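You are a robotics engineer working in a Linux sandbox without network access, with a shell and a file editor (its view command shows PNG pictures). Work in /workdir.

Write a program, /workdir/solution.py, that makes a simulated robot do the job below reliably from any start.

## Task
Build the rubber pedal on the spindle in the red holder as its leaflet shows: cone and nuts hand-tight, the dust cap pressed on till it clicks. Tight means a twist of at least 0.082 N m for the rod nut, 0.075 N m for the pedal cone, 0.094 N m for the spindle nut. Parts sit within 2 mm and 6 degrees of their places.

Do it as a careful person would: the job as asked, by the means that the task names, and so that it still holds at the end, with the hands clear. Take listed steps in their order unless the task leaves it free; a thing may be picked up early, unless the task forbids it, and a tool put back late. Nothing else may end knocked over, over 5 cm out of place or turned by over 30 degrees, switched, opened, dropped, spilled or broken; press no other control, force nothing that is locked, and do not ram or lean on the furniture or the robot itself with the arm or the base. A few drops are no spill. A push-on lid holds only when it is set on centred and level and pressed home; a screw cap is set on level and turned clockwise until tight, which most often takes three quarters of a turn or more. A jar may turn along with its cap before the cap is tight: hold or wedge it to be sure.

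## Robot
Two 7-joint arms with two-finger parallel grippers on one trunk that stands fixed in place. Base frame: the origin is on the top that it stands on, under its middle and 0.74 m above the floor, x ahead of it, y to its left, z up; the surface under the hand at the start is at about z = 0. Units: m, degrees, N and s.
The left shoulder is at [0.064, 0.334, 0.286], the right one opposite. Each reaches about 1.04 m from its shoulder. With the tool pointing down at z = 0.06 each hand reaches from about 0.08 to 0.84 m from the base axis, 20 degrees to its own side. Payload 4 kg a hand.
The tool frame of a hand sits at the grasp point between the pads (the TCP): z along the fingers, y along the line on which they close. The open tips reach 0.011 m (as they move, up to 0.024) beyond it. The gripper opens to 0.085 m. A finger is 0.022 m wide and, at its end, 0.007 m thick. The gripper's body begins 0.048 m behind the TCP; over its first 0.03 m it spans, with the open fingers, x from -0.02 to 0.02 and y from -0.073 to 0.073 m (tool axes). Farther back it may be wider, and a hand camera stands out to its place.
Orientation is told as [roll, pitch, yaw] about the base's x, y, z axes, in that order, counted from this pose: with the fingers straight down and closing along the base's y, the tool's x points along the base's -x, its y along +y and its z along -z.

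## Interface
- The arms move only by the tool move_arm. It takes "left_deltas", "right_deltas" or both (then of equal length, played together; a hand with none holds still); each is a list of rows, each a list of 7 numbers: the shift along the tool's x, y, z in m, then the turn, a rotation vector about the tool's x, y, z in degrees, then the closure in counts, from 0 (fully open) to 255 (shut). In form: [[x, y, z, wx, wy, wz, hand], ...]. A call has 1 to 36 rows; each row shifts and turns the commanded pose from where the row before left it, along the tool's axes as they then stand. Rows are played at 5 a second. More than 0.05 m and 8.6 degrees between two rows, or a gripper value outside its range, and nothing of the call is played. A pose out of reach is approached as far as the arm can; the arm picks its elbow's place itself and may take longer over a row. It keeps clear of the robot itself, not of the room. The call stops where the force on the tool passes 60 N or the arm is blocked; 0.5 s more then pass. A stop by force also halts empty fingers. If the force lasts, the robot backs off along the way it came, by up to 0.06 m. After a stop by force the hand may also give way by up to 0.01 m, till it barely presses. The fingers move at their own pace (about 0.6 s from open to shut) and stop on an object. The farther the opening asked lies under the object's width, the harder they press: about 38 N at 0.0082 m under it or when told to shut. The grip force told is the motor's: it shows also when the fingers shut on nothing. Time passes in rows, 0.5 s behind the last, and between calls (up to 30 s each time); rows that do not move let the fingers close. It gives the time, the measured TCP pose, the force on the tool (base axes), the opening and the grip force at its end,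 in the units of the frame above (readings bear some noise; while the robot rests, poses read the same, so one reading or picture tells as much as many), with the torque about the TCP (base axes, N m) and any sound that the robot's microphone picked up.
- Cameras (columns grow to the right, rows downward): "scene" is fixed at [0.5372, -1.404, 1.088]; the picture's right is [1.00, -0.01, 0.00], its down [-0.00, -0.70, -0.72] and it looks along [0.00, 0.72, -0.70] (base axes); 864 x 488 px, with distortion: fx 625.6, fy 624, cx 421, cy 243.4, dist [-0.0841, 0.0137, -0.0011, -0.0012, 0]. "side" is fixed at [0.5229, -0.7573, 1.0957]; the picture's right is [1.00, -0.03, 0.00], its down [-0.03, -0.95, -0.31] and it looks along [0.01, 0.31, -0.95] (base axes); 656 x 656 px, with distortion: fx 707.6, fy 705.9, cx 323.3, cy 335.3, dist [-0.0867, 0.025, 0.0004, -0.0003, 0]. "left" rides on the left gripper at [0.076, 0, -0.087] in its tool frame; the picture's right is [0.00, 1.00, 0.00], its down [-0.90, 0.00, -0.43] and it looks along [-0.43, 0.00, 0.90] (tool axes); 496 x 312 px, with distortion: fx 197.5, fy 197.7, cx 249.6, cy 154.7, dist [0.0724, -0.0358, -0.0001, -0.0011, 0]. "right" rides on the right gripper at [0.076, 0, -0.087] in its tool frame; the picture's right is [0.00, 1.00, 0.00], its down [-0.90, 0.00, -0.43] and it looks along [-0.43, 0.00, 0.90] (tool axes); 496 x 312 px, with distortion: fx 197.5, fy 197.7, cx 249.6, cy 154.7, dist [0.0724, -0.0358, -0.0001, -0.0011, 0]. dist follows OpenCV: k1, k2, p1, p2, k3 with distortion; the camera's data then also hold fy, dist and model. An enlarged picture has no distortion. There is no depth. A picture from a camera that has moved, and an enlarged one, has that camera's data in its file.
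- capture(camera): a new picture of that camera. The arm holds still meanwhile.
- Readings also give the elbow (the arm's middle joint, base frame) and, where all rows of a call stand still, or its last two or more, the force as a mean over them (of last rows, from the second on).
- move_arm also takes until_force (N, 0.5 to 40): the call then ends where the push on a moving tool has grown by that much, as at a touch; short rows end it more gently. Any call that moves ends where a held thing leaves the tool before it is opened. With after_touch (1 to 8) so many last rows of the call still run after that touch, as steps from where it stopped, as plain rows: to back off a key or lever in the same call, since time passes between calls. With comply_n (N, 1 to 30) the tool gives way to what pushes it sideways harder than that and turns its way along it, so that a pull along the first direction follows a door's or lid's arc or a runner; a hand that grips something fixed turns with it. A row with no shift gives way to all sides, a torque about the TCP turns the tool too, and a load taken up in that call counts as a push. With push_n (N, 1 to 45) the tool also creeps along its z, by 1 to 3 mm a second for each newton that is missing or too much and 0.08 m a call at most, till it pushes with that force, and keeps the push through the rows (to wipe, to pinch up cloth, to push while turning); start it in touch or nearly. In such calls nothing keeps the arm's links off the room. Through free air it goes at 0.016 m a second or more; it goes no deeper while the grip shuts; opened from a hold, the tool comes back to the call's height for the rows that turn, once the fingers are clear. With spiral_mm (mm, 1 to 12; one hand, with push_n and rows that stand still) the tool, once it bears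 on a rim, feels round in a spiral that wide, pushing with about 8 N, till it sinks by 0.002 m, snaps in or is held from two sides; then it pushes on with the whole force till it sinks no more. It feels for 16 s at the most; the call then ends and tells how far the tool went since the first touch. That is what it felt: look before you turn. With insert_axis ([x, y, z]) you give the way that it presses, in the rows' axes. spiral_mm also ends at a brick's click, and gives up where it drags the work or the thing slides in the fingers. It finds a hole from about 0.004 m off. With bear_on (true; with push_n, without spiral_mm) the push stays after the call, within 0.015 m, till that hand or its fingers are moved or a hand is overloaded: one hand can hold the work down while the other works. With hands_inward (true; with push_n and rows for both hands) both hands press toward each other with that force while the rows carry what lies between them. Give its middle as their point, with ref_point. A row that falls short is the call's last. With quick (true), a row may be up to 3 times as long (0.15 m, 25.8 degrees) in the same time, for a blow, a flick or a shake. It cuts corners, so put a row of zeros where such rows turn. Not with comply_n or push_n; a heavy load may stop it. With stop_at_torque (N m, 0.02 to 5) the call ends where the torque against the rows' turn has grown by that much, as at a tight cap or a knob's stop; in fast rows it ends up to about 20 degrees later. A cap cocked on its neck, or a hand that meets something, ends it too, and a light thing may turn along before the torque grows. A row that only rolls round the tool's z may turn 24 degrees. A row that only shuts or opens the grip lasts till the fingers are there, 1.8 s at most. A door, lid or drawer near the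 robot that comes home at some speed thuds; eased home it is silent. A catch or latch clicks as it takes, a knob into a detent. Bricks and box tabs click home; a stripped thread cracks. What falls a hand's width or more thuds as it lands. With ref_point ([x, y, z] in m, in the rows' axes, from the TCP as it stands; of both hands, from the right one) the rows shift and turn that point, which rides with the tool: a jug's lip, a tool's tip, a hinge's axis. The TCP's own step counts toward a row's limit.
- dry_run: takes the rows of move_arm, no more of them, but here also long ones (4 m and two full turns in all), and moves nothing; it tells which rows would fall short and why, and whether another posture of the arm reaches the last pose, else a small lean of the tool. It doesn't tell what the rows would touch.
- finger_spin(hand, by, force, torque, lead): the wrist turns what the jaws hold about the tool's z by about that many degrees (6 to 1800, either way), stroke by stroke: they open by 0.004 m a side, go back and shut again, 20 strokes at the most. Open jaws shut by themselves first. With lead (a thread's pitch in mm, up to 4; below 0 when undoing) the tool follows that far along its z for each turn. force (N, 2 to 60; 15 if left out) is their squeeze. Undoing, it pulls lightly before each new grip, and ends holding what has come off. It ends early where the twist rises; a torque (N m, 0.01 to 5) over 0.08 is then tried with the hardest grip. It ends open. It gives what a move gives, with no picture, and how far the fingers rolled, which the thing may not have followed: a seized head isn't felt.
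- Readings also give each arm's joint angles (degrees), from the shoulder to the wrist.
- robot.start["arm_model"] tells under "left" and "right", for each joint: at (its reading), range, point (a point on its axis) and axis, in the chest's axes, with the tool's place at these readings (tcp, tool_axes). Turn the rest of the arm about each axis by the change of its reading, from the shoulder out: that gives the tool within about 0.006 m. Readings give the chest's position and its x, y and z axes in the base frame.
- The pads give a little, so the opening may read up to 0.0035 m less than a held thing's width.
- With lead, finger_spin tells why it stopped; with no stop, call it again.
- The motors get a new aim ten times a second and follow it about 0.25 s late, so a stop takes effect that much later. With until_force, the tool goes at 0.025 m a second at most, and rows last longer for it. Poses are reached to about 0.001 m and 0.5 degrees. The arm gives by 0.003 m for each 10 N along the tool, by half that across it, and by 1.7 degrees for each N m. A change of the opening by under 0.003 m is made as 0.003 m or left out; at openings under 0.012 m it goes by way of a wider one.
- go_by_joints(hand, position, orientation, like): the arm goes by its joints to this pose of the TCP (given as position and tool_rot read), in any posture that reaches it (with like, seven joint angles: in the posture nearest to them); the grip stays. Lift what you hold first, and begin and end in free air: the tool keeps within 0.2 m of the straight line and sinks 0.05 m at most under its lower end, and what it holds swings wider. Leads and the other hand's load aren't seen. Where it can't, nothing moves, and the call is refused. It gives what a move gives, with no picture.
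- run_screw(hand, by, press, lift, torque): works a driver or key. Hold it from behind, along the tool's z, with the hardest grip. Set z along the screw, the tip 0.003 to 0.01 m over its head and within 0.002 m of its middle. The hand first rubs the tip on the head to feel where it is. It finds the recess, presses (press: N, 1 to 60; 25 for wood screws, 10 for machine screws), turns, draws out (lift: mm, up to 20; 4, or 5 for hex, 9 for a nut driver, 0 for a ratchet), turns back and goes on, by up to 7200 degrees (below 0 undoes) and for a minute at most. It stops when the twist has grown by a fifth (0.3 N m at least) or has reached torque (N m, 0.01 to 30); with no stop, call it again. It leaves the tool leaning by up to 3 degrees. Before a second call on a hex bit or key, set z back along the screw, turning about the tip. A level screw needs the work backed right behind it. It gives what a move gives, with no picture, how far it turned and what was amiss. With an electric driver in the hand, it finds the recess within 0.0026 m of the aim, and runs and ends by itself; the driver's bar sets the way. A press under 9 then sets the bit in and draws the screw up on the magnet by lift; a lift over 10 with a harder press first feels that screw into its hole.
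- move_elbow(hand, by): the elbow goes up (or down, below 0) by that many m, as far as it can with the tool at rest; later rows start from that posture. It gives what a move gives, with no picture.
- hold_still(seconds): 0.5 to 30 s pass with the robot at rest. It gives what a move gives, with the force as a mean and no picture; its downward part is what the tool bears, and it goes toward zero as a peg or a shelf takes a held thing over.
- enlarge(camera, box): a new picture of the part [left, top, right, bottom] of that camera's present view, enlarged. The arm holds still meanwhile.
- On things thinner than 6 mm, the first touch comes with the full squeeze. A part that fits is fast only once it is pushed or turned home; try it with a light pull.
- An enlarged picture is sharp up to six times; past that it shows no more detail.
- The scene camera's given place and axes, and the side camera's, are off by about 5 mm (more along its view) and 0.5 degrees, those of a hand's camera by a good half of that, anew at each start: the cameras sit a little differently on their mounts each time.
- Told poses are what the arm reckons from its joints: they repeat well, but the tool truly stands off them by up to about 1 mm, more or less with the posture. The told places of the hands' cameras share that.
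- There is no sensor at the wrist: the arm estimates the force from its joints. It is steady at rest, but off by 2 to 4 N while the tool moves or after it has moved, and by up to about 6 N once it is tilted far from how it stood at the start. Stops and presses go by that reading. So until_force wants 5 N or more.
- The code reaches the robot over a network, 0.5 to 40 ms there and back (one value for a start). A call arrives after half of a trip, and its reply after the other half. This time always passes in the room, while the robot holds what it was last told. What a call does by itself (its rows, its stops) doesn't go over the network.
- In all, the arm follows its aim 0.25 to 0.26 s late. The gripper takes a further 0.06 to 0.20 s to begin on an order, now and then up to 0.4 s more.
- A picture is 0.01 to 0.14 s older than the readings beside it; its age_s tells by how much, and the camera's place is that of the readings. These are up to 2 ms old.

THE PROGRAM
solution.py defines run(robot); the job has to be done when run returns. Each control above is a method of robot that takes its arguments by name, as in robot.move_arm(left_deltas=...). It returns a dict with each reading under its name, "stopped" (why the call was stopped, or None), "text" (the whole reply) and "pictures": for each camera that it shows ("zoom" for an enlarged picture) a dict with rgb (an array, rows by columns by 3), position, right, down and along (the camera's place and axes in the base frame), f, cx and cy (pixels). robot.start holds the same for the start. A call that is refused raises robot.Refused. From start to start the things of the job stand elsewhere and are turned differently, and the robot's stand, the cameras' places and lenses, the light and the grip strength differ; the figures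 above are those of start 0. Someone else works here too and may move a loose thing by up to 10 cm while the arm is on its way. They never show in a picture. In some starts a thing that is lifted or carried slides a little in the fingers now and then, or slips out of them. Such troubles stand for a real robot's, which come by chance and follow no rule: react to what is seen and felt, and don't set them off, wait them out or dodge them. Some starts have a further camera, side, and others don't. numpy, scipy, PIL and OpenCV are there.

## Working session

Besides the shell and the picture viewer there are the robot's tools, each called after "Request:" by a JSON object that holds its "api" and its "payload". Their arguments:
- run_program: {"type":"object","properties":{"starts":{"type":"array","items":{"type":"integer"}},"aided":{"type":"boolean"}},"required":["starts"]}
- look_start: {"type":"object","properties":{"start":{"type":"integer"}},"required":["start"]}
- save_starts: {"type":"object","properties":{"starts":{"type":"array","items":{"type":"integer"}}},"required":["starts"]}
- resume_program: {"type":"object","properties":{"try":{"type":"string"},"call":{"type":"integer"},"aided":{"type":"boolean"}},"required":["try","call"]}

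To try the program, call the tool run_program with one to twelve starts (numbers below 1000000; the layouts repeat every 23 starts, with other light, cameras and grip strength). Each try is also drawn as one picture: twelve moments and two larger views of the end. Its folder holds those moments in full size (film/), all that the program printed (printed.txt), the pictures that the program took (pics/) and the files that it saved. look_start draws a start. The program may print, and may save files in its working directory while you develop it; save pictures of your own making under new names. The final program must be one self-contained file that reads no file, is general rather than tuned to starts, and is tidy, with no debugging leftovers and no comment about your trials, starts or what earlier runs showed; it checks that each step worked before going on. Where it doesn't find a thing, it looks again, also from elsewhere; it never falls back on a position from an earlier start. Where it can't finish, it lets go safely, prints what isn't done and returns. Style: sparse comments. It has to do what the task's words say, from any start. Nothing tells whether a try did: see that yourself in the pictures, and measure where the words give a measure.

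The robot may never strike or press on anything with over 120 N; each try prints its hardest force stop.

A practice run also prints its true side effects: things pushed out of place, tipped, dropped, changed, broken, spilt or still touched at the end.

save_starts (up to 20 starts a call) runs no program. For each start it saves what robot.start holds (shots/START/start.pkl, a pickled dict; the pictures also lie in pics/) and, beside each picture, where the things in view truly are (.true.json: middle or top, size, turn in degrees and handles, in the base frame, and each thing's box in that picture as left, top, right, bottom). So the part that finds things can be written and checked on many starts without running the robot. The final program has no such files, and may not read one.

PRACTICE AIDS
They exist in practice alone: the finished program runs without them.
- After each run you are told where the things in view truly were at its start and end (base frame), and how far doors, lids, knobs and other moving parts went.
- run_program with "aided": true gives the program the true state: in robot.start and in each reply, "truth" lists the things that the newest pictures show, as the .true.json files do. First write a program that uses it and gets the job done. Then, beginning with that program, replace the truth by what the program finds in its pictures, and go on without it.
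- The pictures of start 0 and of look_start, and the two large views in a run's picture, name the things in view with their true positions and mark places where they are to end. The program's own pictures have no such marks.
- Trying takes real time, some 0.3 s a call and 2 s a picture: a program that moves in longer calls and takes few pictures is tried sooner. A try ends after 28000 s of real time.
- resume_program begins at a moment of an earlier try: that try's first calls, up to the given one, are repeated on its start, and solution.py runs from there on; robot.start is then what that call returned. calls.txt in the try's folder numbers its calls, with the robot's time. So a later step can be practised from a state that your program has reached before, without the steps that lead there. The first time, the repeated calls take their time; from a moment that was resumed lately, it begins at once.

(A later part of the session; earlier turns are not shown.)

```bash
cd /workdir && grep -hE "\] W " runs/037_start[5-7]/log.txt | sed -E 's/^\[[0-9]+\] //' | sort -k2,2n -k3,3n -k4,4n | cut -c1-120; grep -E "TROUBLE|SWEEP|swept|sweep|GAVE" runs/037_start[5-7]/log.txt | cut -c10-160
```

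```text
W 0 -0.70 4 FAIL gap 7.0 7.0 sq 0.4 z -0.3 0.4 1.2 f 0.7 -0.2 2.5 [20. -0.  0.] ready True
W 0 -0.70 4 FAIL gap 8.2 8.2 sq 0.1 z -0.5 0.7 1.3 f -0.5 -0.6 0.8 [20.  0. -0.] ready True
W 0 -0.70 4 FAIL gap 8.5 8.5 sq 0.0 z -0.7 -0.1 1.0 f 0.1 -0.5 2.3 [45. -0. -0.] ready True
W 0 -0.70 4 FAIL gap 8.5 8.5 sq 0.1 z -0.2 0.4 1.5 f 0.8 0.3 2.6 [-10.   0.  -0.] ready True
W 0 no plan
W 0 no plan
W 0 no plan
W 0 no plan
W 15 -0.70 11 FAIL gap 17.0 7.8 sq 17.0 z -0.4 0.0 -0.1 f -0.4 -1.4 -0.8 [-4. 15. -0.] ready True
W 15 -0.70 11 FAIL gap 7.5 7.5 sq 0.1 z -1.1 -0.6 0.8 f 2.8 -1.6 3.8 [-20.  15.  -0.] ready True
W 15 -0.70 11 FAIL gap 7.5 7.5 sq 1.2 z -0.9 0.4 1.1 f 0.5 0.6 2.2 [20. 15. -0.] ready True
W 15 -0.70 11 FAIL gap 8.1 8.1 sq 0.1 z -0.6 -0.2 1.5 f 0.6 -0.2 2.2 [-10.  15.  -0.] ready True
W 15 -0.70 11 FAIL gap 8.2 8.2 sq 0.1 z -1.0 -0.1 -0.3 f 0.1 -0.7 -3.4 [ 5. 15. -0.] ready True
W 15 no plan
W 15 no plan
W 15 no plan
W 15 no plan
W 15 0 4 FAIL gap 17.0 8.9 sq 14.1 z -0.4 -0.4 -0.2 f 0.4 0.4 0.4 [25. 15. -0.] ready True
W 15 0 4 FAIL gap 7.1 7.1 sq 0.1 z -1.0 -1.0 1.0 f 3.2 3.2 2.7 [-20.  15.   0.] ready True
W 15 0 4 FAIL gap 7.1 7.1 sq 0.5 z -0.6 -0.6 1.1 f -0.4 -0.4 1.5 [-10.  15.   0.] ready True
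W 15 0 4 FAIL gap 7.5 7.5 sq 0.0 z -0.5 -0.5 1.1 f -0.1 -0.1 1.7 [35. 15. -0.] ready True
W 15 0 4 FAIL gap 7.5 7.5 sq 0.0 z -0.7 -0.7 1.0 f 3.6 3.6 4.0 [-20.  15.  -0.] ready True
W 15 0 4 FAIL gap 8.1 8.1 sq 0.2 z -0.4 -0.4 1.2 f 1.1 1.1 2.6 [-10.  15.   0.] ready True
W 15 0 4 FAIL gap 8.5 8.5 sq 0.2 z -0.6 -0.6 1.0 f -0.5 -0.5 2.5 [20. 15. -0.] ready True
W 30 -0.70 11 FAIL gap 17.7 8.8 sq 30.3 z -1.0 -1.0 -0.5 f 5.9 5.8 6.2 [-40.  30.  -0.] ready True
W 30 -0.70 11 FAIL gap 7.1 7.1 sq 0.1 z -0.9 0.1 -0.1 f -1.7 -3.3 -3.6 [-15.  30.   0.] ready True
W 30 -0.70 11 FAIL gap 7.5 7.5 sq 0.2 z -1.1 -1.1 0.9 f 4.3 3.3 5.7 [-50.  30.   0.] ready True
W 30 -0.70 11 FAIL gap 8.2 8.2 sq 0.0 z -1.1 -1.1 -0.1 f 5.2 5.7 5.1 [-25.  30.  -0.] ready True
W 30 -0.70 11 FAIL gap 8.2 8.2 sq 0.1 z -0.8 -0.3 0.8 f 0.3 -1.0 0.8 [105.  30.   0.] ready True
W 30 -0.70 11 ok gap 17.8 17.8 sq 15.0 z -0.4 0.1 0.1 f 0.0 -1.0 -1.0 [30. 30. -0.] ready True
W 30 no plan
W 30 no plan
W 30 no plan
W 30 0 4 FAIL gap 17.7 7.1 sq 36.1 z -0.5 -0.5 -0.3 f 2.5 2.5 3.0 [-50.  30.  -0.] ready True
W 30 0 4 FAIL gap 7.1 7.1 sq 0.1 z -0.6 -0.6 -0.5 f 6.4 6.4 2.0 [-15.  30.  -0.] ready True
W 30 0 4 FAIL gap 7.1 7.1 sq 0.2 z -0.8 -0.8 0.7 f 5.5 5.5 5.1 [-50.  30.   0.] ready True
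W 30 0 4 FAIL gap 7.1 7.1 sq 0.5 z -0.5 -0.5 0.8 f 0.3 0.3 2.5 [55. 30. -0.] ready True
W 30 0 4 FAIL gap 8.5 8.5 sq 0.1 z -0.5 -0.5 1.0 f -0.9 -0.9 0.4 [-0. 30.  0.] ready True
W 30 0 4 FAIL gap 9.2 9.2 sq 0.4 z -0.4 -0.4 1.2 f 0.2 0.2 2.1 [-40.  30.   0.] ready True
W 30 0 11 FAIL gap 7.1 7.1 sq 0.0 z -1.0 -1.0 0.8 f 4.5 4.5 6.5 [-25.  30.   0.] ready True
W 30 0 11 FAIL gap 7.5 7.5 sq 0.0 z -0.8 -0.8 -0.4 f 1.3 1.3 1.8 [60. 30.  0.] ready True
W 30 0 11 FAIL gap 8.2 8.2 sq 0.0 z -1.0 -1.0 -0.6 f -0.6 -0.6 -0.3 [ 5. 30.  0.] ready True
W 30 0 11 FAIL gap 8.5 8.5 sq 0.2 z -0.4 -0.4 1.4 f -0.2 -0.2 3.0 [20. 30. -0.] ready True
W 30 0 11 FAIL gap 8.8 8.8 sq 0.1 z -1.0 -1.0 0.6 f 6.8 6.8 4.9 [-5. 31. -0.] ready True
W 30 0 11 ok gap 17.7 17.7 sq 31.1 z -1.0 -1.0 -0.6 f 6.2 6.2 5.8 [-55.  30.   0.] ready True
W 30 1.50 11 FAIL gap 17.7 8.5 sq 32.2 z -0.9 -1.0 -0.4 f -1.5 2.1 1.7 [-0. 30.  0.] ready True
W 30 1.50 11 FAIL gap 6.8 6.8 sq 0.1 z -0.8 -0.9 -0.4 f -0.1 3.5 2.7 [65. 30. -0.] ready True
W 30 1.50 11 FAIL gap 7.5 7.5 sq 0.1 z -1.1 -1.1 0.7 f 3.0 3.7 6.1 [-25.  30.  -0.] ready True
W 30 1.50 11 FAIL gap 8.2 8.2 sq 0.0 z -0.8 -0.9 -0.2 f 5.5 7.7 0.9 [-40.  30.  -0.] ready True
W 30 1.50 11 FAIL gap 8.5 8.5 sq 0.0 z -1.0 -1.0 0.3 f -1.2 2.0 1.4 [ 0. 30.  0.] ready True
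W 30 1.50 11 FAIL gap 9.2 9.2 sq 1.5 z -0.4 -0.5 1.4 f 1.1 4.3 6.7 [35. 30. -0.] ready True
W 30 1.50 11 ok gap 17.3 17.3 sq 34.4 z -1.1 -1.2 -0.7 f 2.6 5.2 7.3 [-5. 30. -0.] ready True
W 45 -0.70 11 FAIL gap 17.7 8.2 sq 33.6 z -0.7 -0.7 -0.3 f 5.4 5.6 6.0 [-80.  45.   1.] ready True
W 45 -0.70 11 FAIL gap 7.1 7.1 sq 0.0 z -0.7 -0.1 0.5 f -0.2 -0.8 1.1 [-30.  45.  -0.] ready True
W 45 -0.70 11 FAIL gap 7.1 7.1 sq 0.1 z -0.7 0.0 0.4 f 2.8 0.7 1.1 [-55.  45.  -0.] ready True
W 45 -0.70 11 FAIL gap 7.8 7.8 sq 0.2 z -0.5 0.3 1.2 f 3.4 1.4 4.1 [-90.  45.   0.] ready True
W 45 -0.70 11 FAIL gap 8.2 8.2 sq 0.1 z -0.7 0.0 1.0 f -0.2 -1.6 -0.3 [-115.   45.    0.] ready True
W 45 -0.70 11 FAIL gap 8.2 8.2 sq 0.1 z -0.8 -0.2 0.6 f -0.8 -1.1 0.3 [-80.  45.   0.] ready True
W 45 -0.70 11 FAIL gap 8.5 8.5 sq 0.2 z -0.5 -0.3 1.4 f 1.4 1.0 4.2 [75. 45. -0.] ready True
W 45 no plan
W 45 no plan
W 45 no plan
W 45 0 4 FAIL gap 17.7 8.5 sq 32.7 z -0.5 -0.5 -0.4 f 3.6 3.6 3.3 [-40.  45.   0.] ready True
W 45 0 4 FAIL gap 17.7 8.8 sq 30.8 z -0.4 -0.4 -0.1 f -1.8 -1.8 -1.6 [-60.  45.   0.] ready True
W 45 0 4 FAIL gap 8.2 8.2 sq 0.1 z -0.5 -0.5 1.0 f 0.8 0.8 2.7 [90. 45. -0.] ready True
W 45 0 4 FAIL gap 8.5 8.5 sq 0.3 z -0.5 -0.5 0.6 f -1.2 -1.2 0.9 [-60.  45.   1.] ready True
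W 45 0 4 FAIL gap 8.5 8.5 sq 0.3 z -0.8 -0.8 0.9 f 3.5 3.5 3.1 [75. 45.  0.] ready True
W 45 0 4 ok gap 17.7 17.7 sq 36.0 z -0.7 -0.7 -0.7 f 6.6 6.6 6.7 [-10.  45.  -0.] ready True
W 45 0 4 ok gap 17.8 17.8 sq 18.0 z -0.2 -0.2 0.0 f 1.4 1.4 1.1 [80. 45. -0.] ready True
W 45 0 11 FAIL gap 8.5 8.5 sq 0.1 z -0.8 -0.8 1.0 f -0.3 -0.3 0.5 [-60.  45.   0.] ready True
W 45 0 11 FAIL gap 8.5 8.5 sq 0.2 z -0.8 -0.8 0.6 f 0.2 0.2 1.6 [-80.  45.   0.] ready True
W 45 0 11 FAIL gap 8.8 8.8 sq 0.1 z -1.2 -1.2 0.5 f 5.9 5.9 7.8 [30. 45. -0.] ready True
W 45 0 11 ok gap 17.3 17.3 sq 27.5 z -0.8 -0.8 -0.3 f 2.1 2.1 1.5 [-50.  45.  -0.] ready True
W 45 0 11 ok gap 17.8 17.8 sq 15.2 z -0.5 -0.5 -0.1 f 0.5 0.5 0.0 [80. 45.  0.] ready True
W 45 1.50 11 FAIL gap 6.8 6.8 sq 0.1 z -0.7 -0.8 -0.2 f 1.7 4.0 2.3 [-70.  45.   1.] ready True
W 45 1.50 11 FAIL gap 6.8 6.8 sq 0.5 z -1.1 -1.2 0.6 f 4.0 5.6 4.6 [30. 45. -0.] ready True
W 45 1.50 11 FAIL gap 7.1 7.1 sq 0.0 z -0.8 -0.9 -0.5 f -0.6 0.9 3.0 [115.  45.  -0.] ready True
W 45 1.50 11 FAIL gap 8.2 8.2 sq 0.0 z -0.5 -0.5 0.6 f 0.9 2.4 5.3 [110.  45.  -0.] ready True
W 45 1.50 11 FAIL gap 8.2 8.2 sq 0.1 z -0.8 -0.8 1.1 f -0.3 1.7 2.7 [-115.   45.    0.] ready True
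W 45 1.50 11 FAIL gap 9.2 9.2 sq 0.3 z -0.3 -0.3 -0.2 f 1.2 3.0 4.4 [75. 45. -0.] ready True
W 58 -0.70 11 FAIL gap 17.0 8.9 sq 14.5 z -0.3 0.2 0.4 f 2.3 1.2 1.5 [95. 58. -0.] ready True
W 58 -0.70 11 FAIL gap 7.5 7.5 sq 0.1 z -0.8 -0.1 -0.1 f 5.7 2.6 1.9 [50. 58. -0.] ready True
W 58 -0.70 11 FAIL gap 8.2 8.2 sq 0.0 z -0.6 -0.1 -0.0 f -0.7 -1.0 -0.9 [90. 58. -0.] ready True
W 58 -0.70 11 ok gap 17.3 17.3 sq 29.0 z -1.0 -1.0 -0.8 f 10.2 9.7 8.6 [30. 58. -0.] ready True
W 58 no plan
W 58 no plan
W 58 no plan
W 58 no plan
W 58 no plan
W 58 no plan
W 58 0 4 FAIL gap 17.8 8.9 sq 15.2 z -0.2 -0.2 -0.0 f 1.7 1.7 1.5 [95. 58.  0.] ready True
W 58 0 4 FAIL gap 8.2 8.2 sq 0.1 z -0.3 -0.3 -0.2 f 0.5 0.5 0.0 [130.  58.   0.] ready True
W 58 0 4 ok gap 17.3 17.3 sq 30.9 z -0.6 -0.6 -0.3 f 5.0 5.0 4.8 [50. 58. -0.] ready True
W 58 0 4 ok gap 17.3 17.3 sq 34.1 z -0.9 -0.9 -0.7 f 8.5 8.5 7.3 [30. 57. -0.] ready True
W 58 0 11 FAIL gap 7.1 7.1 sq 0.0 z -1.0 -1.0 -0.7 f 4.5 4.5 3.1 [30. 58. -0.] ready True
W 58 0 11 FAIL gap 8.2 8.2 sq 0.1 z -0.5 -0.5 -0.3 f 0.2 0.2 0.3 [75. 58. -0.] ready True
W 58 0 11 ok gap 17.0 17.0 sq 16.1 z -0.3 -0.3 0.4 f 2.1 2.1 3.1 [95. 58.  0.] ready True
W 58 0 11 ok gap 17.3 17.3 sq 30.3 z -1.0 -1.0 -0.5 f 5.6 5.6 4.5 [44. 58.  0.] ready True
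W 58 1.50 11 FAIL gap 17.0 6.3 sq 19.8 z -0.6 -0.6 -0.2 f 2.5 3.7 5.0 [95. 58. -0.] ready True
W 58 1.50 11 ok gap 17.3 17.3 sq 30.6 z -1.0 -1.0 -0.5 f 10.0 11.6 9.9 [30. 58. -0.] ready True
W 58 1.50 11 ok gap 17.3 17.3 sq 32.7 z -1.0 -1.0 -0.8 f 5.0 7.2 7.7 [50. 58. -0.] ready True
W 58 1.50 11 ok gap 17.3 17.3 sq 37.6 z -0.6 -0.7 -0.4 f -1.2 0.5 2.9 [80. 58.  0.] ready True
start5/log.txt:[431] TROUBLE the brass washer has been moved
start5/log.txt:[487] TROUBLE the fingers met something on their way down
start5/log.txt:[515] TROUBLE a pose is out of reach
start5/log.txt:[530] TROUBLE the fingers met something on their way down
start5/log.txt:[542] TROUBLE a pose is out of reach
start5/log.txt:[557] TROUBLE the fingers met something on their way down
start5/log.txt:[569] TROUBLE a pose is out of reach
start5/log.txt:[582] TROUBLE a pose is out of reach
start5/log.txt:[636] TROUBLE a pose is out of reach
start5/log.txt:[649] TROUBLE a pose is out of reach
start5/log.txt:[662] TROUBLE a pose is out of reach
start5/log.txt:[675] TROUBLE a pose is out of reach
start5/log.txt:[776] TROUBLE a pose is out of reach
start5/log.txt:[860] TROUBLE a pose is out of reach
start5/log.txt:[945] TROUBLE a pose is out of reach
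start5/log.txt:[1030] TROUBLE a pose is out of reach
start5/log.txt:[1113] TROUBLE a pose is out of reach
start5/log.txt:[1202] TROUBLE a pose is out of reach
start5/log.txt:[1292] TROUBLE a pose is out of reach
start5/log.txt:[1304] GAVE UP 0 a pose is out of reach
start6/log.txt:[392] TROUBLE the brass washer has been moved
start6/log.txt:[935] sweep [-47.33 -12.67   0.  ] [-30.  30.   0.]
start6/log.txt:[940] swept [0.22 0.5  0.1 ] [-0.1 -0.3  0.4]
start6/log.txt:[941] SWEEP True [290.37 -93.12   0.  ]
start7/log.txt:[569] TROUBLE a move was stopped: stopped in row 21 (right hand): the arm was blocked; the commanded pose is now the measured one
start7/log.txt:[576] TROUBLE a move was stopped: stopped in row 22 (right hand): the arm was blocked (hand on something outside); the commanded pose is
start7/log.txt:[808] TROUBLE a move was stopped: stopped in row 21 (right hand): the arm was blocked; the commanded pose is now the measured one
start7/log.txt:[913] TROUBLE a move was stopped: stopped in row 22 (right hand): the arm was blocked; the commanded pose is now the measured one
start7/log.txt:[931] TROUBLE a move was stopped: stopped in row 22 (right hand): the arm was blocked; the commanded pose is now the measured one
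start7/log.txt:[938] TROUBLE a move was stopped: stopped in row 21 (right hand): the arm was blocked (hand on something outside); the commanded pose is
start7/log.txt:[1025] sweep [-10.7  -47.31   0.  ] [-30.  45.   0.]
start7/log.txt:[1031] swept [ 0.86  0.52 -0.14] [ 3.6  3.1 -1.5]
start7/log.txt:[1032] SWEEP True [-230.38  151.82   -0.43]
```

```bash
cd /workdir; wc -l src/*.py; cat src/g_handling.py
```

```text
   224 src/a_motion.py
   243 src/b_vision.py
   118 src/c_space.py
   269 src/d_parts.py
   163 src/e_bench.py
   238 src/f_finding.py
   435 src/g_handling.py
   284 src/h_building.py
    12 src/i_run.py
  1986 total


FRONT, RELAY = -140, 200


def grip_for(kind, at, heading, width, tilt=0., roll=0., room=np.inf):
    """The part's pose in the tool's frame, pinched at that point, with that much room under the part.

    Of a tilted pad only the lower corner reaches it.
    """
    s, c, depth = np.sin(np.radians(abs(tilt))), np.cos(np.radians(tilt)), min(kind.depth, at[2] + room - 0.4)
    if depth < 22 * s:
        x, back = np.sign(tilt) * (depth / (2 * s) - 11), depth / (2 * c)
    else:
        x, back = 0., (depth - 11 * s) / c
    R = attitude([heading, tilt, roll])
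    return Pose(at - R @ [x, 0, tip_reach(width) - back], R).inverse()


def rights(grip):
    """Whether a part, taken like this as it lies, comes upright with the hand tilted by 50 and the camera above it."""
    return grip.R[:, 2] @ vec(0.766, 0, -0.643) > 0.99


class Place:
    """Where a part goes: its seat, the height at which it meets its guide, and the guide's outline and pose."""

    def __init__(self, seat, entry, outline, guide):
        self.seat, self.entry, self.outline, self.guide = seat, entry, outline, guide


class Handler(Finder):
    """Picks parts up and brings them over their places."""

    def __init__(self, robot):
        super().__init__(robot)
        self.width = self.shown = 0.
        self.taken, self.ready, self.tried, self.misses = None, False, [], 0

    def sight(self, part):
        """Measures a loose part from above; returns the view if it is there."""
        kind = part.kind
        if part.stray and kind.plan[0, 2] < LOW:
            return self.examine(part, part.pose(kind.plan[0, 2] * UP))
        if not self.overlook(part.top, 185, without=[part]):
            return None
        view = self.camera.look(part.pose(kind.hull), 12)
        turns = [a + b for a in (range(0, 360, 90) if kind is BLOCK else [0]) for b in kind.turns]
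        outline = self.visible(kind.outline, part.pose, [part])
        pose, share = spot(view, outline, part.pose, 8, [1, 1, 0.3, 0, 0, 3 * bool(kind.period)], turns)
        log('sight', kind.name, pose.p, pose.yaw, share, self.likeness(view, kind, pose), show=(view, outline, pose))
        if share > 0.38 and self.likeness(view, kind, pose) > 0.05:
            part.lay(kind, pose)
            return view
        return None

    def seatings(self, kind, grip, width, seat):
        """The ways to hold the part at its seat: cost, the part's pose, and how far above it the hand must let go."""
        space, options = Space(self.hand, self.obstacles(), width + 6), []
        for yaw in np.arange(0, 360, kind.period or 15):
            pose = seat @ Pose([0, 0, 0], about_z(yaw))
            tool = pose @ grip.inverse()
            if not (self.hand.reaches(tool, 4) and self.hand.reaches(tool.moved((152 + 0.3 * kind.height - seat.p[2]) * UP), 4)):
                continue
            for above in (0, 2, 4, 6, 9, 12, 15, 18, 22, 26, 30, 35, 40, 45):
                room = space.clearance(tool.moved(above * UP))
                if room > 1.5:
                    _, bend, twist = np.abs(self.hand.posture(tool)[:3])
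                    strain = twist / 15 + max(0, twist - 120) / 3 + max(0, bend - 75) / 2
                    options.append((2 * above + 3 * max(0, 4 - room) + strain, pose, above))
                    break
        return sorted(options, key=lambda o: o[0])

    def ways(self, part):
        """How a part may be turned. Of a block on its side, a look at both ends for the notch of its slot tells which is the top."""
        if part.way or part.kind not in FALLEN or part.kind.upright is not BLOCK:
            return [part.way] if part.way else part.kind.ways
        found = []
        for way in part.kind.ways:
            pose = part.pose @ way
            if not self.overlook(pose(66 * UP), 140, aside=120 * pose.R[:, 2], without=[part]):
                found.append((0.2, way))
                continue
            view = self.camera.look(pose(66 * UP), 26)
            for rolled in [way @ Pose([0, 0, 0], about_z(a)) for a in range(0, 360, 90)]:
                notch, face = (np.median(view.tones((part.pose @ rolled)(model[:, :3])), 0)
                               for model in (oblong(1.5, 4, 66) + [9.5, 0, 0, 0, 0, 0], circle(5, 66)))
                log('end', np.linalg.norm(notch - face), show=(view, block_top_outline, part.pose @ rolled))
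                found.append((np.linalg.norm(notch - face), rolled))
        return [max(found, key=lambda f: f[0])[1]]

    def surroundings(self, part):
        """The level on which a loose part or its stand rests, and the other solids that rise above that."""
        floor = self.holder.p[2] if part.on_stand() else part.pose(part.kind.hull)[:, 2].min()
        rows = np.array(self.obstacles([part]))
        return floor, rows[rows[:, 2] + rows[:, 14] > floor + 1.5]

    def hover(self, part, grip, width):
        """The tool's pose with the fingertips just over the part."""
        tool = part.pose @ grip.inverse()
        return tool.moved((part.pose(part.kind.hull)[:, 2].max() + 10 - tool(finger_points(width))[:, 2].min()) * UP)

    def grips(self, part, floor):
        """The grips in reach, the easiest first: cost, grip, width, way, and a key if the part may be set on like that."""
        kind, options = part.kind, []
        for way, tilt, roll in itertools.product(self.ways(part), kind.tilts, steps(12 * (kind is OUTER_PLATE), 4)):
            for at, heading, width, awkward in kind.pinches(way):
                grip = grip_for(kind, at, heading, width, tilt, roll, part.pose.p[2] - floor)
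                tool = part.pose @ grip.inverse()
                if abs(tool.R[2, 1]) > 0.26 or not (self.hand.reaches(tool, 3) and self.hand.reaches(tool.moved(30 * UP), 3)):
                    continue
                twist = abs(self.hand.posture(tool)[2])
                erect = kind is kind.upright or (rights(grip @ way) if kind in FALLEN else abs(tilt) > 38)
                cost = abs(tilt) / 2 + 8 * abs(roll) + twist / 20 + max(0, twist - 130) / 3 + awkward + 50 * (not erect)
                cost += 40 * sum(np.linalg.norm(old.p - tool.p) < 15 and angle_of(old.R.T @ tool.R) < 20 for old in self.tried)
                direct = kind is kind.upright or (erect and not awkward and kind.upright in (BARREL, REFLECTOR))
                key = (way, heading % (kind.period or 1), tilt, roll) if direct and part.pose.lean < 5 else None
                options.append((cost + RELAY * (not key), grip, width, way, key))
        return sorted(options, key=lambda o: o[0])

    def plan_grip(self, part, seat):
        """The best grip, if there is any: the part's pose in the tool's frame, width, way, and whether it can be set on so."""
        kind, (floor, rows) = part.kind, self.surroundings(part)
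        best, spaces, seated = (np.inf,), {}, {None: 0}
        for cost, grip, width, way, key in self.grips(part, floor):
            if cost >= best[0]:
                break
            if key not in seated:
                seated[key] = min((o[0] for o in self.seatings(kind.upright, grip @ way, width, seat)), default=RELAY)
            cost += seated[key]
            if cost >= best[0]:
                continue
            if width not in spaces:
                spaces[width] = Space(self.hand, rows, width + 11), Space(self.hand, self.obstacles(), width + 11)
            (space, whole), tool, hover = spaces[width], part.pose @ grip.inverse(), self.hover(part, grip, width)
            room = min(space.clearance(tool), 2 * space.clearance(hover) - 4)
            if room > 1 and space.lowest(tool) > floor - 1.5:
                cost += 4 * max(0, 9 - room) + 15 * self.hidden(part.pose(kind.face[::3]), hover(self.camera.mount.p), [part]).mean()
                if cost < best[0] and whole.way(self.hand.pose, hover):
                    best = cost, grip, width, way, bool(key) and seated[key] < RELAY
        if best[1:]: log('grip', kind.name, type(kind).__name__, best[0], angles_of((part.pose @ best[1].inverse()).R), best[2], 'ready', best[4], 'slant', 180 - (best[1] @ best[3]).lean)
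        return best[1:]

    def fetch(self, part, seat):
        """Takes a loose part up, wherever it has got to. One that lies badly is first swept free, or set down in a better way."""
        if self.held and not self.ready:
            self.put_back()
        for _ in range(6):
            if self.held:
                return
            if part.lost:
                self.find_again(part)
            above = self.misses < 4 and self.sight(part)
            if not above:
                self.misses = 0
                self.give_up_on(part)
                continue
            self.misses += 1
            plan = self.plan_grip(part, seat)
            if (not plan or self.misses == 3 and part.pose.lean > 5) and self.sweep(part) or not plan:
                continue
            grip, width, way, self.ready = plan
            self.pick(part, grip, width, way, above)
            self.misses = 0
            if not self.ready:
                self.relay()
        raise Trouble(f'the {part.kind.name} could not be taken up')

    def sweeps(self, part):
        """Ways to sweep a low part toward more room, the best first: the tool's pose behind it, and its shift."""
        (floor, rows), hull, options = self.surroundings(part), part.pose(part.kind.hull), []
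        middle = np.r_[hull.mean(0)[:2], floor + 1.5]
        ahead, tight = bearing(middle - self.hand.shoulder), min(distances(hull, rows).min(), 3)
        for way, far in itertools.product(range(0, 360, 15), (20, 45)):
            shift = far * toward(way)
            rooms = [distances(hull + s * shift, rows).min() for s in (0.1, 0.3, 0.5, 0.75, 1)]
            if part.kind.plan[0, 2] > LOW or min(rooms) < tight - 0.3 or self.holder.inverse()(middle + shift)[1] < FRONT - 60:
                continue
            cost = max(0, np.linalg.norm(middle + shift - self.hand.shoulder) - 650) / 4 - min(rooms[-1], 40)
            for askew, side, tilt in itertools.product((0, -30, 30), range(0, 360, 90), (0, 15, 30, 45)):
                R, normal = attitude([way + askew + side, tilt, 0]), toward(way + askew)
                tips = finger_points(0) @ R.T
                tips = tips[tips[:, 2] < tips[:, 2].min() + np.ptp(hull[:, 2]) + 3]
                foot = tips[tips[:, 2] < tips[:, 2].min() + 0.5].mean(0)
                back = ((tips - foot) @ normal).max() - ((hull - middle) @ normal).min() + 4
                for beside in (0, -5, 5):
                    tool = Pose(middle - foot - back * normal + beside * np.cross(UP, normal), R)
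                    awkward = abs(askew) / 6 + abs(beside) + tilt / 5 + abs(wrap(way + askew + side - ahead)) / 30
                    options.append((cost + awkward, tool, shift + 4 * normal))
        return [option[1:] for option in sorted(options, key=lambda o: o[0])]

    def sweep(self, part):
        """Sweeps a part off what it leans on or out of a corner, with the shut fingertips; tells whether there is room for that."""
        hand = self.hand
        space, whole = Space(hand, self.surroundings(part)[1], 0), Space(hand, self.obstacles(), 0)
        for tool, shift in self.sweeps(part):
            poses = [tool.moved(by) for by in (0 * UP, shift / 3, 2 * shift / 3, shift, shift + 25 * UP, 12 * UP, 25 * UP)]
            if all(hand.reaches(pose, 3) for pose in poses) and all(space.clearance(pose, 3) > 1.5 for pose in poses):
                if whole.way(hand.pose, poses[-1]):
                    break
        else:
            return False
        log('sweep', self.holder.R.T @ shift, angles_of(tool.R))
        self.set_gap(0)
        self.travel(poses[-1])
        hand.settle(tool.moved(20 * UP))
        self.descend(tool)
        hand.shift(shift, 3, until_force=10)
        log('swept', hand.pose.p - tool.p - shift, hand.force)
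        part.pose, part.stray = part.pose.moved((hand.pose.p - tool.p) * [0.85, 0.85, 0]), True
        self.rise()
        return True

    def confirm(self, part, above):
        """Measures the part under the fingers again, together with the view from above."""
        kind, turning = part.kind, 2 * bool(part.kind.period)
        view = self.camera.look(part.pose(kind.hull), 5)
        outline = self.visible(kind.outline, part.pose, [part])
        near, share = spot(view, outline, part.pose, 2 + (kind in FALLEN), [1, 1, 0.3, 0, 0, turning])
        log('hover', near.p - part.pose.p, share, show=(view, outline, near))
        if share < (0.15 if kind in FALLEN else 0.3):
            part.stray = True
            raise Trouble(f'the {kind.name} has been moved')
        start = Pose((near.p + part.pose.p) / 2, near.R)
        part.pose, _ = fit_pose([above, view], outline, start, [1, 1, 1, 0, 0, turning])
        log('both', part.pose.p, part.pose.yaw, _)

    def pick(self, part, grip, width, way, above):
        hand, kind, thin = self.hand, part.kind, part.kind.height < 6 and part.pose.lean < 5 and not part.on_stand()
        self.tried.append(part.pose @ grip.inverse())
        self.set_gap(width + 11)
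        self.travel(self.hover(part, grip, width))
        if self.ready:
            self.confirm(part, above)
        tool, part.stray = part.pose @ grip.inverse(), True
        hand.settle(self.hover(part, grip, width), tries=3)
        self.descend(tool)
        if thin and hand.shift(-5 * UP, 0.5, until_force=6):
            log('touch', tool.inverse()(hand.pose.p), hand.force, self.space().lowest(hand.pose))
            part.pose = part.pose.moved((hand.pose.p - tool.p) * UP)
        before, self.width = hand.pose, width
        hand.grip(max(width - 10, 0))
        log('gap', hand.gap, hand.force)
        if not self.holding():
            raise Trouble(f'the {kind.name} was not gripped')
        self.tried.pop()
        self.taken, part.kind, part.pose = (kind, part.pose, way), kind.upright, part.pose @ way
        self.held, self.grip = part, before.inverse() @ part.pose
        across = self.grip(part.kind.hull)[:, 1]
        self.grip.p[1] -= (across.min() + across.max()) / 2
        if self.ready:
            self.check_grip(lifted=False)
        hand.shift((35 if kind is REFLECTOR else 14) * UP, 3)
        if self.ready:
            self.check_grip()

    def descend(self, tool):
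        """Lowers the open fingers round a part."""
        for _ in range(2):
            if not self.hand.shift(tool.p - self.hand.pose.p, 3, until_force=8):
                break
        log('at', tool.inverse()(self.hand.pose.p))
        if np.linalg.norm(self.hand.pose.p - tool.p) > 2.4:
            raise Trouble('the fingers met something on their way down')

    def holding(self):
        return max(self.width - 4.5, 1.2) < self.hand.gap < self.width + 2.5

    def check_grip(self, lifted=True, pushed=False):
        """Measures how the part sits in the fingers, and returns the share of it that lies on edges.

        Once lifted it may have slid along the pads; if pushed, it may have swung about them.
        """
        kind = self.held.kind
        if not self.holding():
            raise Trouble(f'the {kind.name} has slipped out')
        hull = (self.hand.pose @ self.grip)(kind.hull)
        view = self.camera.look(np.vstack([hull, hull - 8 * UP]), 6)
        tool, grip = view.told @ self.camera.told.inverse(), self.grip
        pose, pivot = tool @ grip, kind.pinch * UP
        normal = max((UP, pose.R[:, 2]), key=lambda way: abs(way @ (view.camera.p - pose(pivot))))
        axes = np.c_[np.cross(tool.R[:, 1], normal), tool.R[:, 1], normal]
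        shown = kind.outline if lifted and not pushed else self.visible(kind.outline, pose, [self.held])

        def outline(eye):
            model = shown(eye)
            x, y, z = np.abs(grip(model[:, :3]).T)
            return model[(y < self.hand.gap / 2 - 0.7) | (x > 12) | (z > tip_reach(self.hand.gap))]

        def refined(starts, shifts, spread):
            start, _ = search(view, outline, starts, shifts, 1.5)
            return fit_pose([view], outline, start, spread, pivot, (4, 3, 2.5, 2), axes)

        if lifted:
            before, long = pose, np.ptp(kind.hull, axis=0).max()
            pose, share = refined([before], np.zeros((1, 3)), [0.3, 0.3, 0.3, 0.5, 0.5, 1])
            swing, play = (16, 3) if long > 60 else (50 * pushed, 0.5)
            slides = [(UP, 0, 0.03)] if pushed else [(UP, 0.3 * kind.height + 2, 0.15), (np.cross(axes[:, 1], UP), 0.3 * long, 0.25)]
            found = [(pose, share, 0.)]
            for (way, far, margin), yaw in itertools.product(slides if pushed or share < 0.85 * self.shown else [], steps(play, 1.5)):
                starts = [before.turned(angle * axes[:, 1] + yaw * UP, before(pivot)) for angle in steps(swing, 2)]
                found.append((*refined(starts, steps(far, 0.4)[:, None] * way, [0.4, 0.4, 0.5, play, play, play + 0.5]), margin))
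            pose, share, _ = max(found, key=lambda f: f[1] - f[2])
        else:
            pose, share = refined([pose], lattice(steps(3.5, 0.25), steps(1, 0.25), [0]) @ axes.T, [0.6, 0.6, 0.02, 0.5, 0.3, 1])
            self.shown = max(share, 0.6)
        self.grip = tool.inverse() @ pose
        log('held', self.grip(pivot) - grip(pivot), Rotation.from_matrix(self.grip.R @ grip.R.T).as_rotvec(degrees=True), share, self.hand.gap, '| true', true_offset(self, pose), show=(view, outline, pose))
        return share

    def bring(self, place):
        """Holds the part just over its guide and notes its seat. Returns how far above the seat to let go."""
        part, kind = self.held, self.held.kind
        points = place.guide(place.outline(300 * UP)[:, :3])
        for _, part.seat, above in self.seatings(kind, self.grip, self.width, place.seat):
            lookout = self.lookout((part.seat @ self.grip.inverse()).R, points)
            if lookout and self.space().way(self.hand.pose, lookout):
                break
        else:
            self.ready = False
            raise Trouble(f'the {kind.name} cannot be set on as it is held')
        log('seat', angles_of((part.seat @ self.grip.inverse()).R), above)
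        self.travel(lookout)
        view = self.camera.look(points, 5)
        seen, share = spot(view, place.outline, place.guide, 2.5, [1, 1, 0.3, 0, 0, 2 * (kind in (OUTER_PLATE, REFLECTOR))])
        log('target', seen.p - place.guide.p, wrap(seen.yaw - place.guide.yaw), share, show=(view, place.outline, seen))
        if share > 0.4:
            part.seat = seen @ place.guide.inverse() @ part.seat
        self.travel(self.tool_at(place.entry + 6 + 0.3 * kind.height))
        self.check_grip()
        return above

    def tool_at(self, z, aside=(0, 0, 0)):
        """The tool's pose with the held part at the height z over its seat's place."""
        seat = self.held.seat
        return seat.moved((self.holder.p[2] + z - seat.p[2]) * UP + aside) @ self.grip.inverse()

    def lookout(self, R, points):
        """A pose of the tool from which the camera sees the points past the load, as steeply as may be."""
        space, middle = self.space(), points.mean(0)
        load = self.grip(self.held.kind.hull)
        blind = self.camera.pixel(Pose([0, 0, 0]), np.vstack([load, finger_points(self.hand.gap)]))
        heading = angles_of(R)[0]
        for out, aside, up in sorted(lattice(range(-220, 221, 10), (0, -25, 25, -50, 50), range(125, 290, 15)),
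                                     key=lambda o: np.hypot(o[0], o[1]) + o[2] / 4):
            eye = middle + about_z(heading) @ [out, aside, up]
            tool = Pose(eye - R @ self.camera.mount.p, R)
            uv = self.camera.pixel(tool, points[::4])
            if self.sees(tool, points[::4], 0.04) and np.linalg.norm(uv[:, None] - blind, axis=2).min() > 10:
                if self.hand.reaches(tool, 2) and space.clearance(tool) > 15 and space.lowest(tool) > 105:
                    return tool
        return None

    def height(self):
        return (self.hand.pose @ self.grip).p[2] - self.holder.p[2]

    def sink(self, z, step=1., force=8):
        """Lowers the held part to the height z; tells whether it got there."""
        for _ in range(4):
            before = self.height()
            stopped = self.hand.shift((z - before) * UP, step, until_force=force)
            log('sink', z, '->', (self.hand.pose @ self.grip).p - self.holder.p, self.hand.force, stopped)
            if not self.holding():
                raise Trouble(f'the {self.held.kind.name} has slipped out')
            if not stopped or before - self.height() < 2 or self.height() < z + 1.5:
                break
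        return self.height() < z + 1.8

    def line_up(self, z, aside=(0, 0, 0), **options):
        """Settles the held part at the height z over its seat, and again if it has shifted in the fingers meanwhile."""
        for _ in range(3):
            before = self.grip
            self.hand.settle(self.tool_at(z, aside), before.p, **options)
            self.check_grip()
            if np.linalg.norm(self.grip.p - before.p) < 0.7:
                return

    def enter(self, z, depth):
        """Threads the part on at the height z, feeling round a little if it stands on the guide's end."""
        hand = self.hand
        self.line_up(z + 5)
        log('settled', (hand.pose @ self.grip).p - self.held.seat.p)
        start, angles, stood = hand.aim, hand.angles, z
        for far, side in [(0, 0), *itertools.product((1.3, 2.6), (0, 180, 60, 240, 120, 300))]:
            if far:
                hand.play(hand.rows(start + far * toward(angles[0] + side), angles, 3) + hand.rest(1))
            if self.sink(z - depth) or self.height() < stood - 2.3:
                return
            stood = max(stood, self.height())
        raise Trouble(f'the {self.held.kind.name} does not go on')

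    def let_go(self):
        self.hand.grip(self.width + 6)
        self.held.pose, self.held = self.hand.pose @ self.grip, None
        self.rise()

    def relay(self):
        """Sets the held part down in the next better way: upright if the grip allows that, else on its side."""
        (kind, _, way), upright = self.taken, self.held.kind
        if upright is not REFLECTOR and (kind is upright or rights(self.grip)):
            return self.set_aside(upright, UPRIGHT, self.grip)
        if kind not in FALLEN and abs(self.grip.R[2, 2]) < 0.79:
            kind = next(other for other in FALLEN if other.upright is upright)
            way = min((kind.ways[0] @ Pose([0, 0, 0], about_z(a)) for a in range(360)), key=lambda w: (w @ self.grip.inverse()).R[2, 2])
        at, _, width, _ = kind.pinches(way)[0]
        return self.set_aside(kind, way, grip_for(kind, at, bearing(way.R[:, 2]), width, -40, room=0) @ way)

    def set_aside(self, kind, way, next_grip):
        """Sets the held part on a free place in front of the holder, turned that way, where the next grip can take it."""
        hand, space = self.hand, Space(self.hand, self.obstacles(), self.width + 11)
        places = self.holder(lattice(range(-220, 221, 20), range(FRONT, 61, 20), [kind.rest * (kind is INNER_PLATE)]))
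        room = np.minimum(distances(places, space.rows).min(0), 70)
        for i in np.argsort(np.abs(np.linalg.norm(places - hand.shoulder, axis=1) - 620) / 10 - room):
            options = []
            for yaw in range(0, 360, 15) if room[i] > kind.radius + 8 else []:
                pose = Pose(places[i], about_z(yaw))
                tools = [pose.moved(z * UP) @ way @ grip.inverse() for grip in (self.grip, next_grip) for z in (0, 35, 120)]
                if all(hand.reaches(tool, 16) and space.clearance(tool) > 8 for tool in tools):
                    options.append((max(max(abs(hand.posture(tool)[2]), 1.3 * hand.posture(tool)[1]) for tool in tools), pose, tools[1]))
            for _, pose, tool in sorted(options, key=lambda o: o[0])[:2]:
                if self.space().way(hand.pose, tool):
                    log('aside', type(kind).__name__, self.holder.inverse()(pose.p), pose.yaw, angles_of(tool.R))
                    return self.set_down(kind, pose, way)
        raise Trouble(f'there is no room to set the {kind.name} down')

    def put_back(self):
        self.set_down(*self.taken)

    def set_down(self, kind, pose, way):
        part, tool = self.held, pose @ way @ self.grip.inverse()
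        self.travel(tool.moved(35 * UP))
        self.hand.settle(tool.moved(20 * UP))
        self.hand.shift(-23 * UP, 1.5, until_force=6)
        self.let_go()
        part.lay(kind, pose, way)
```

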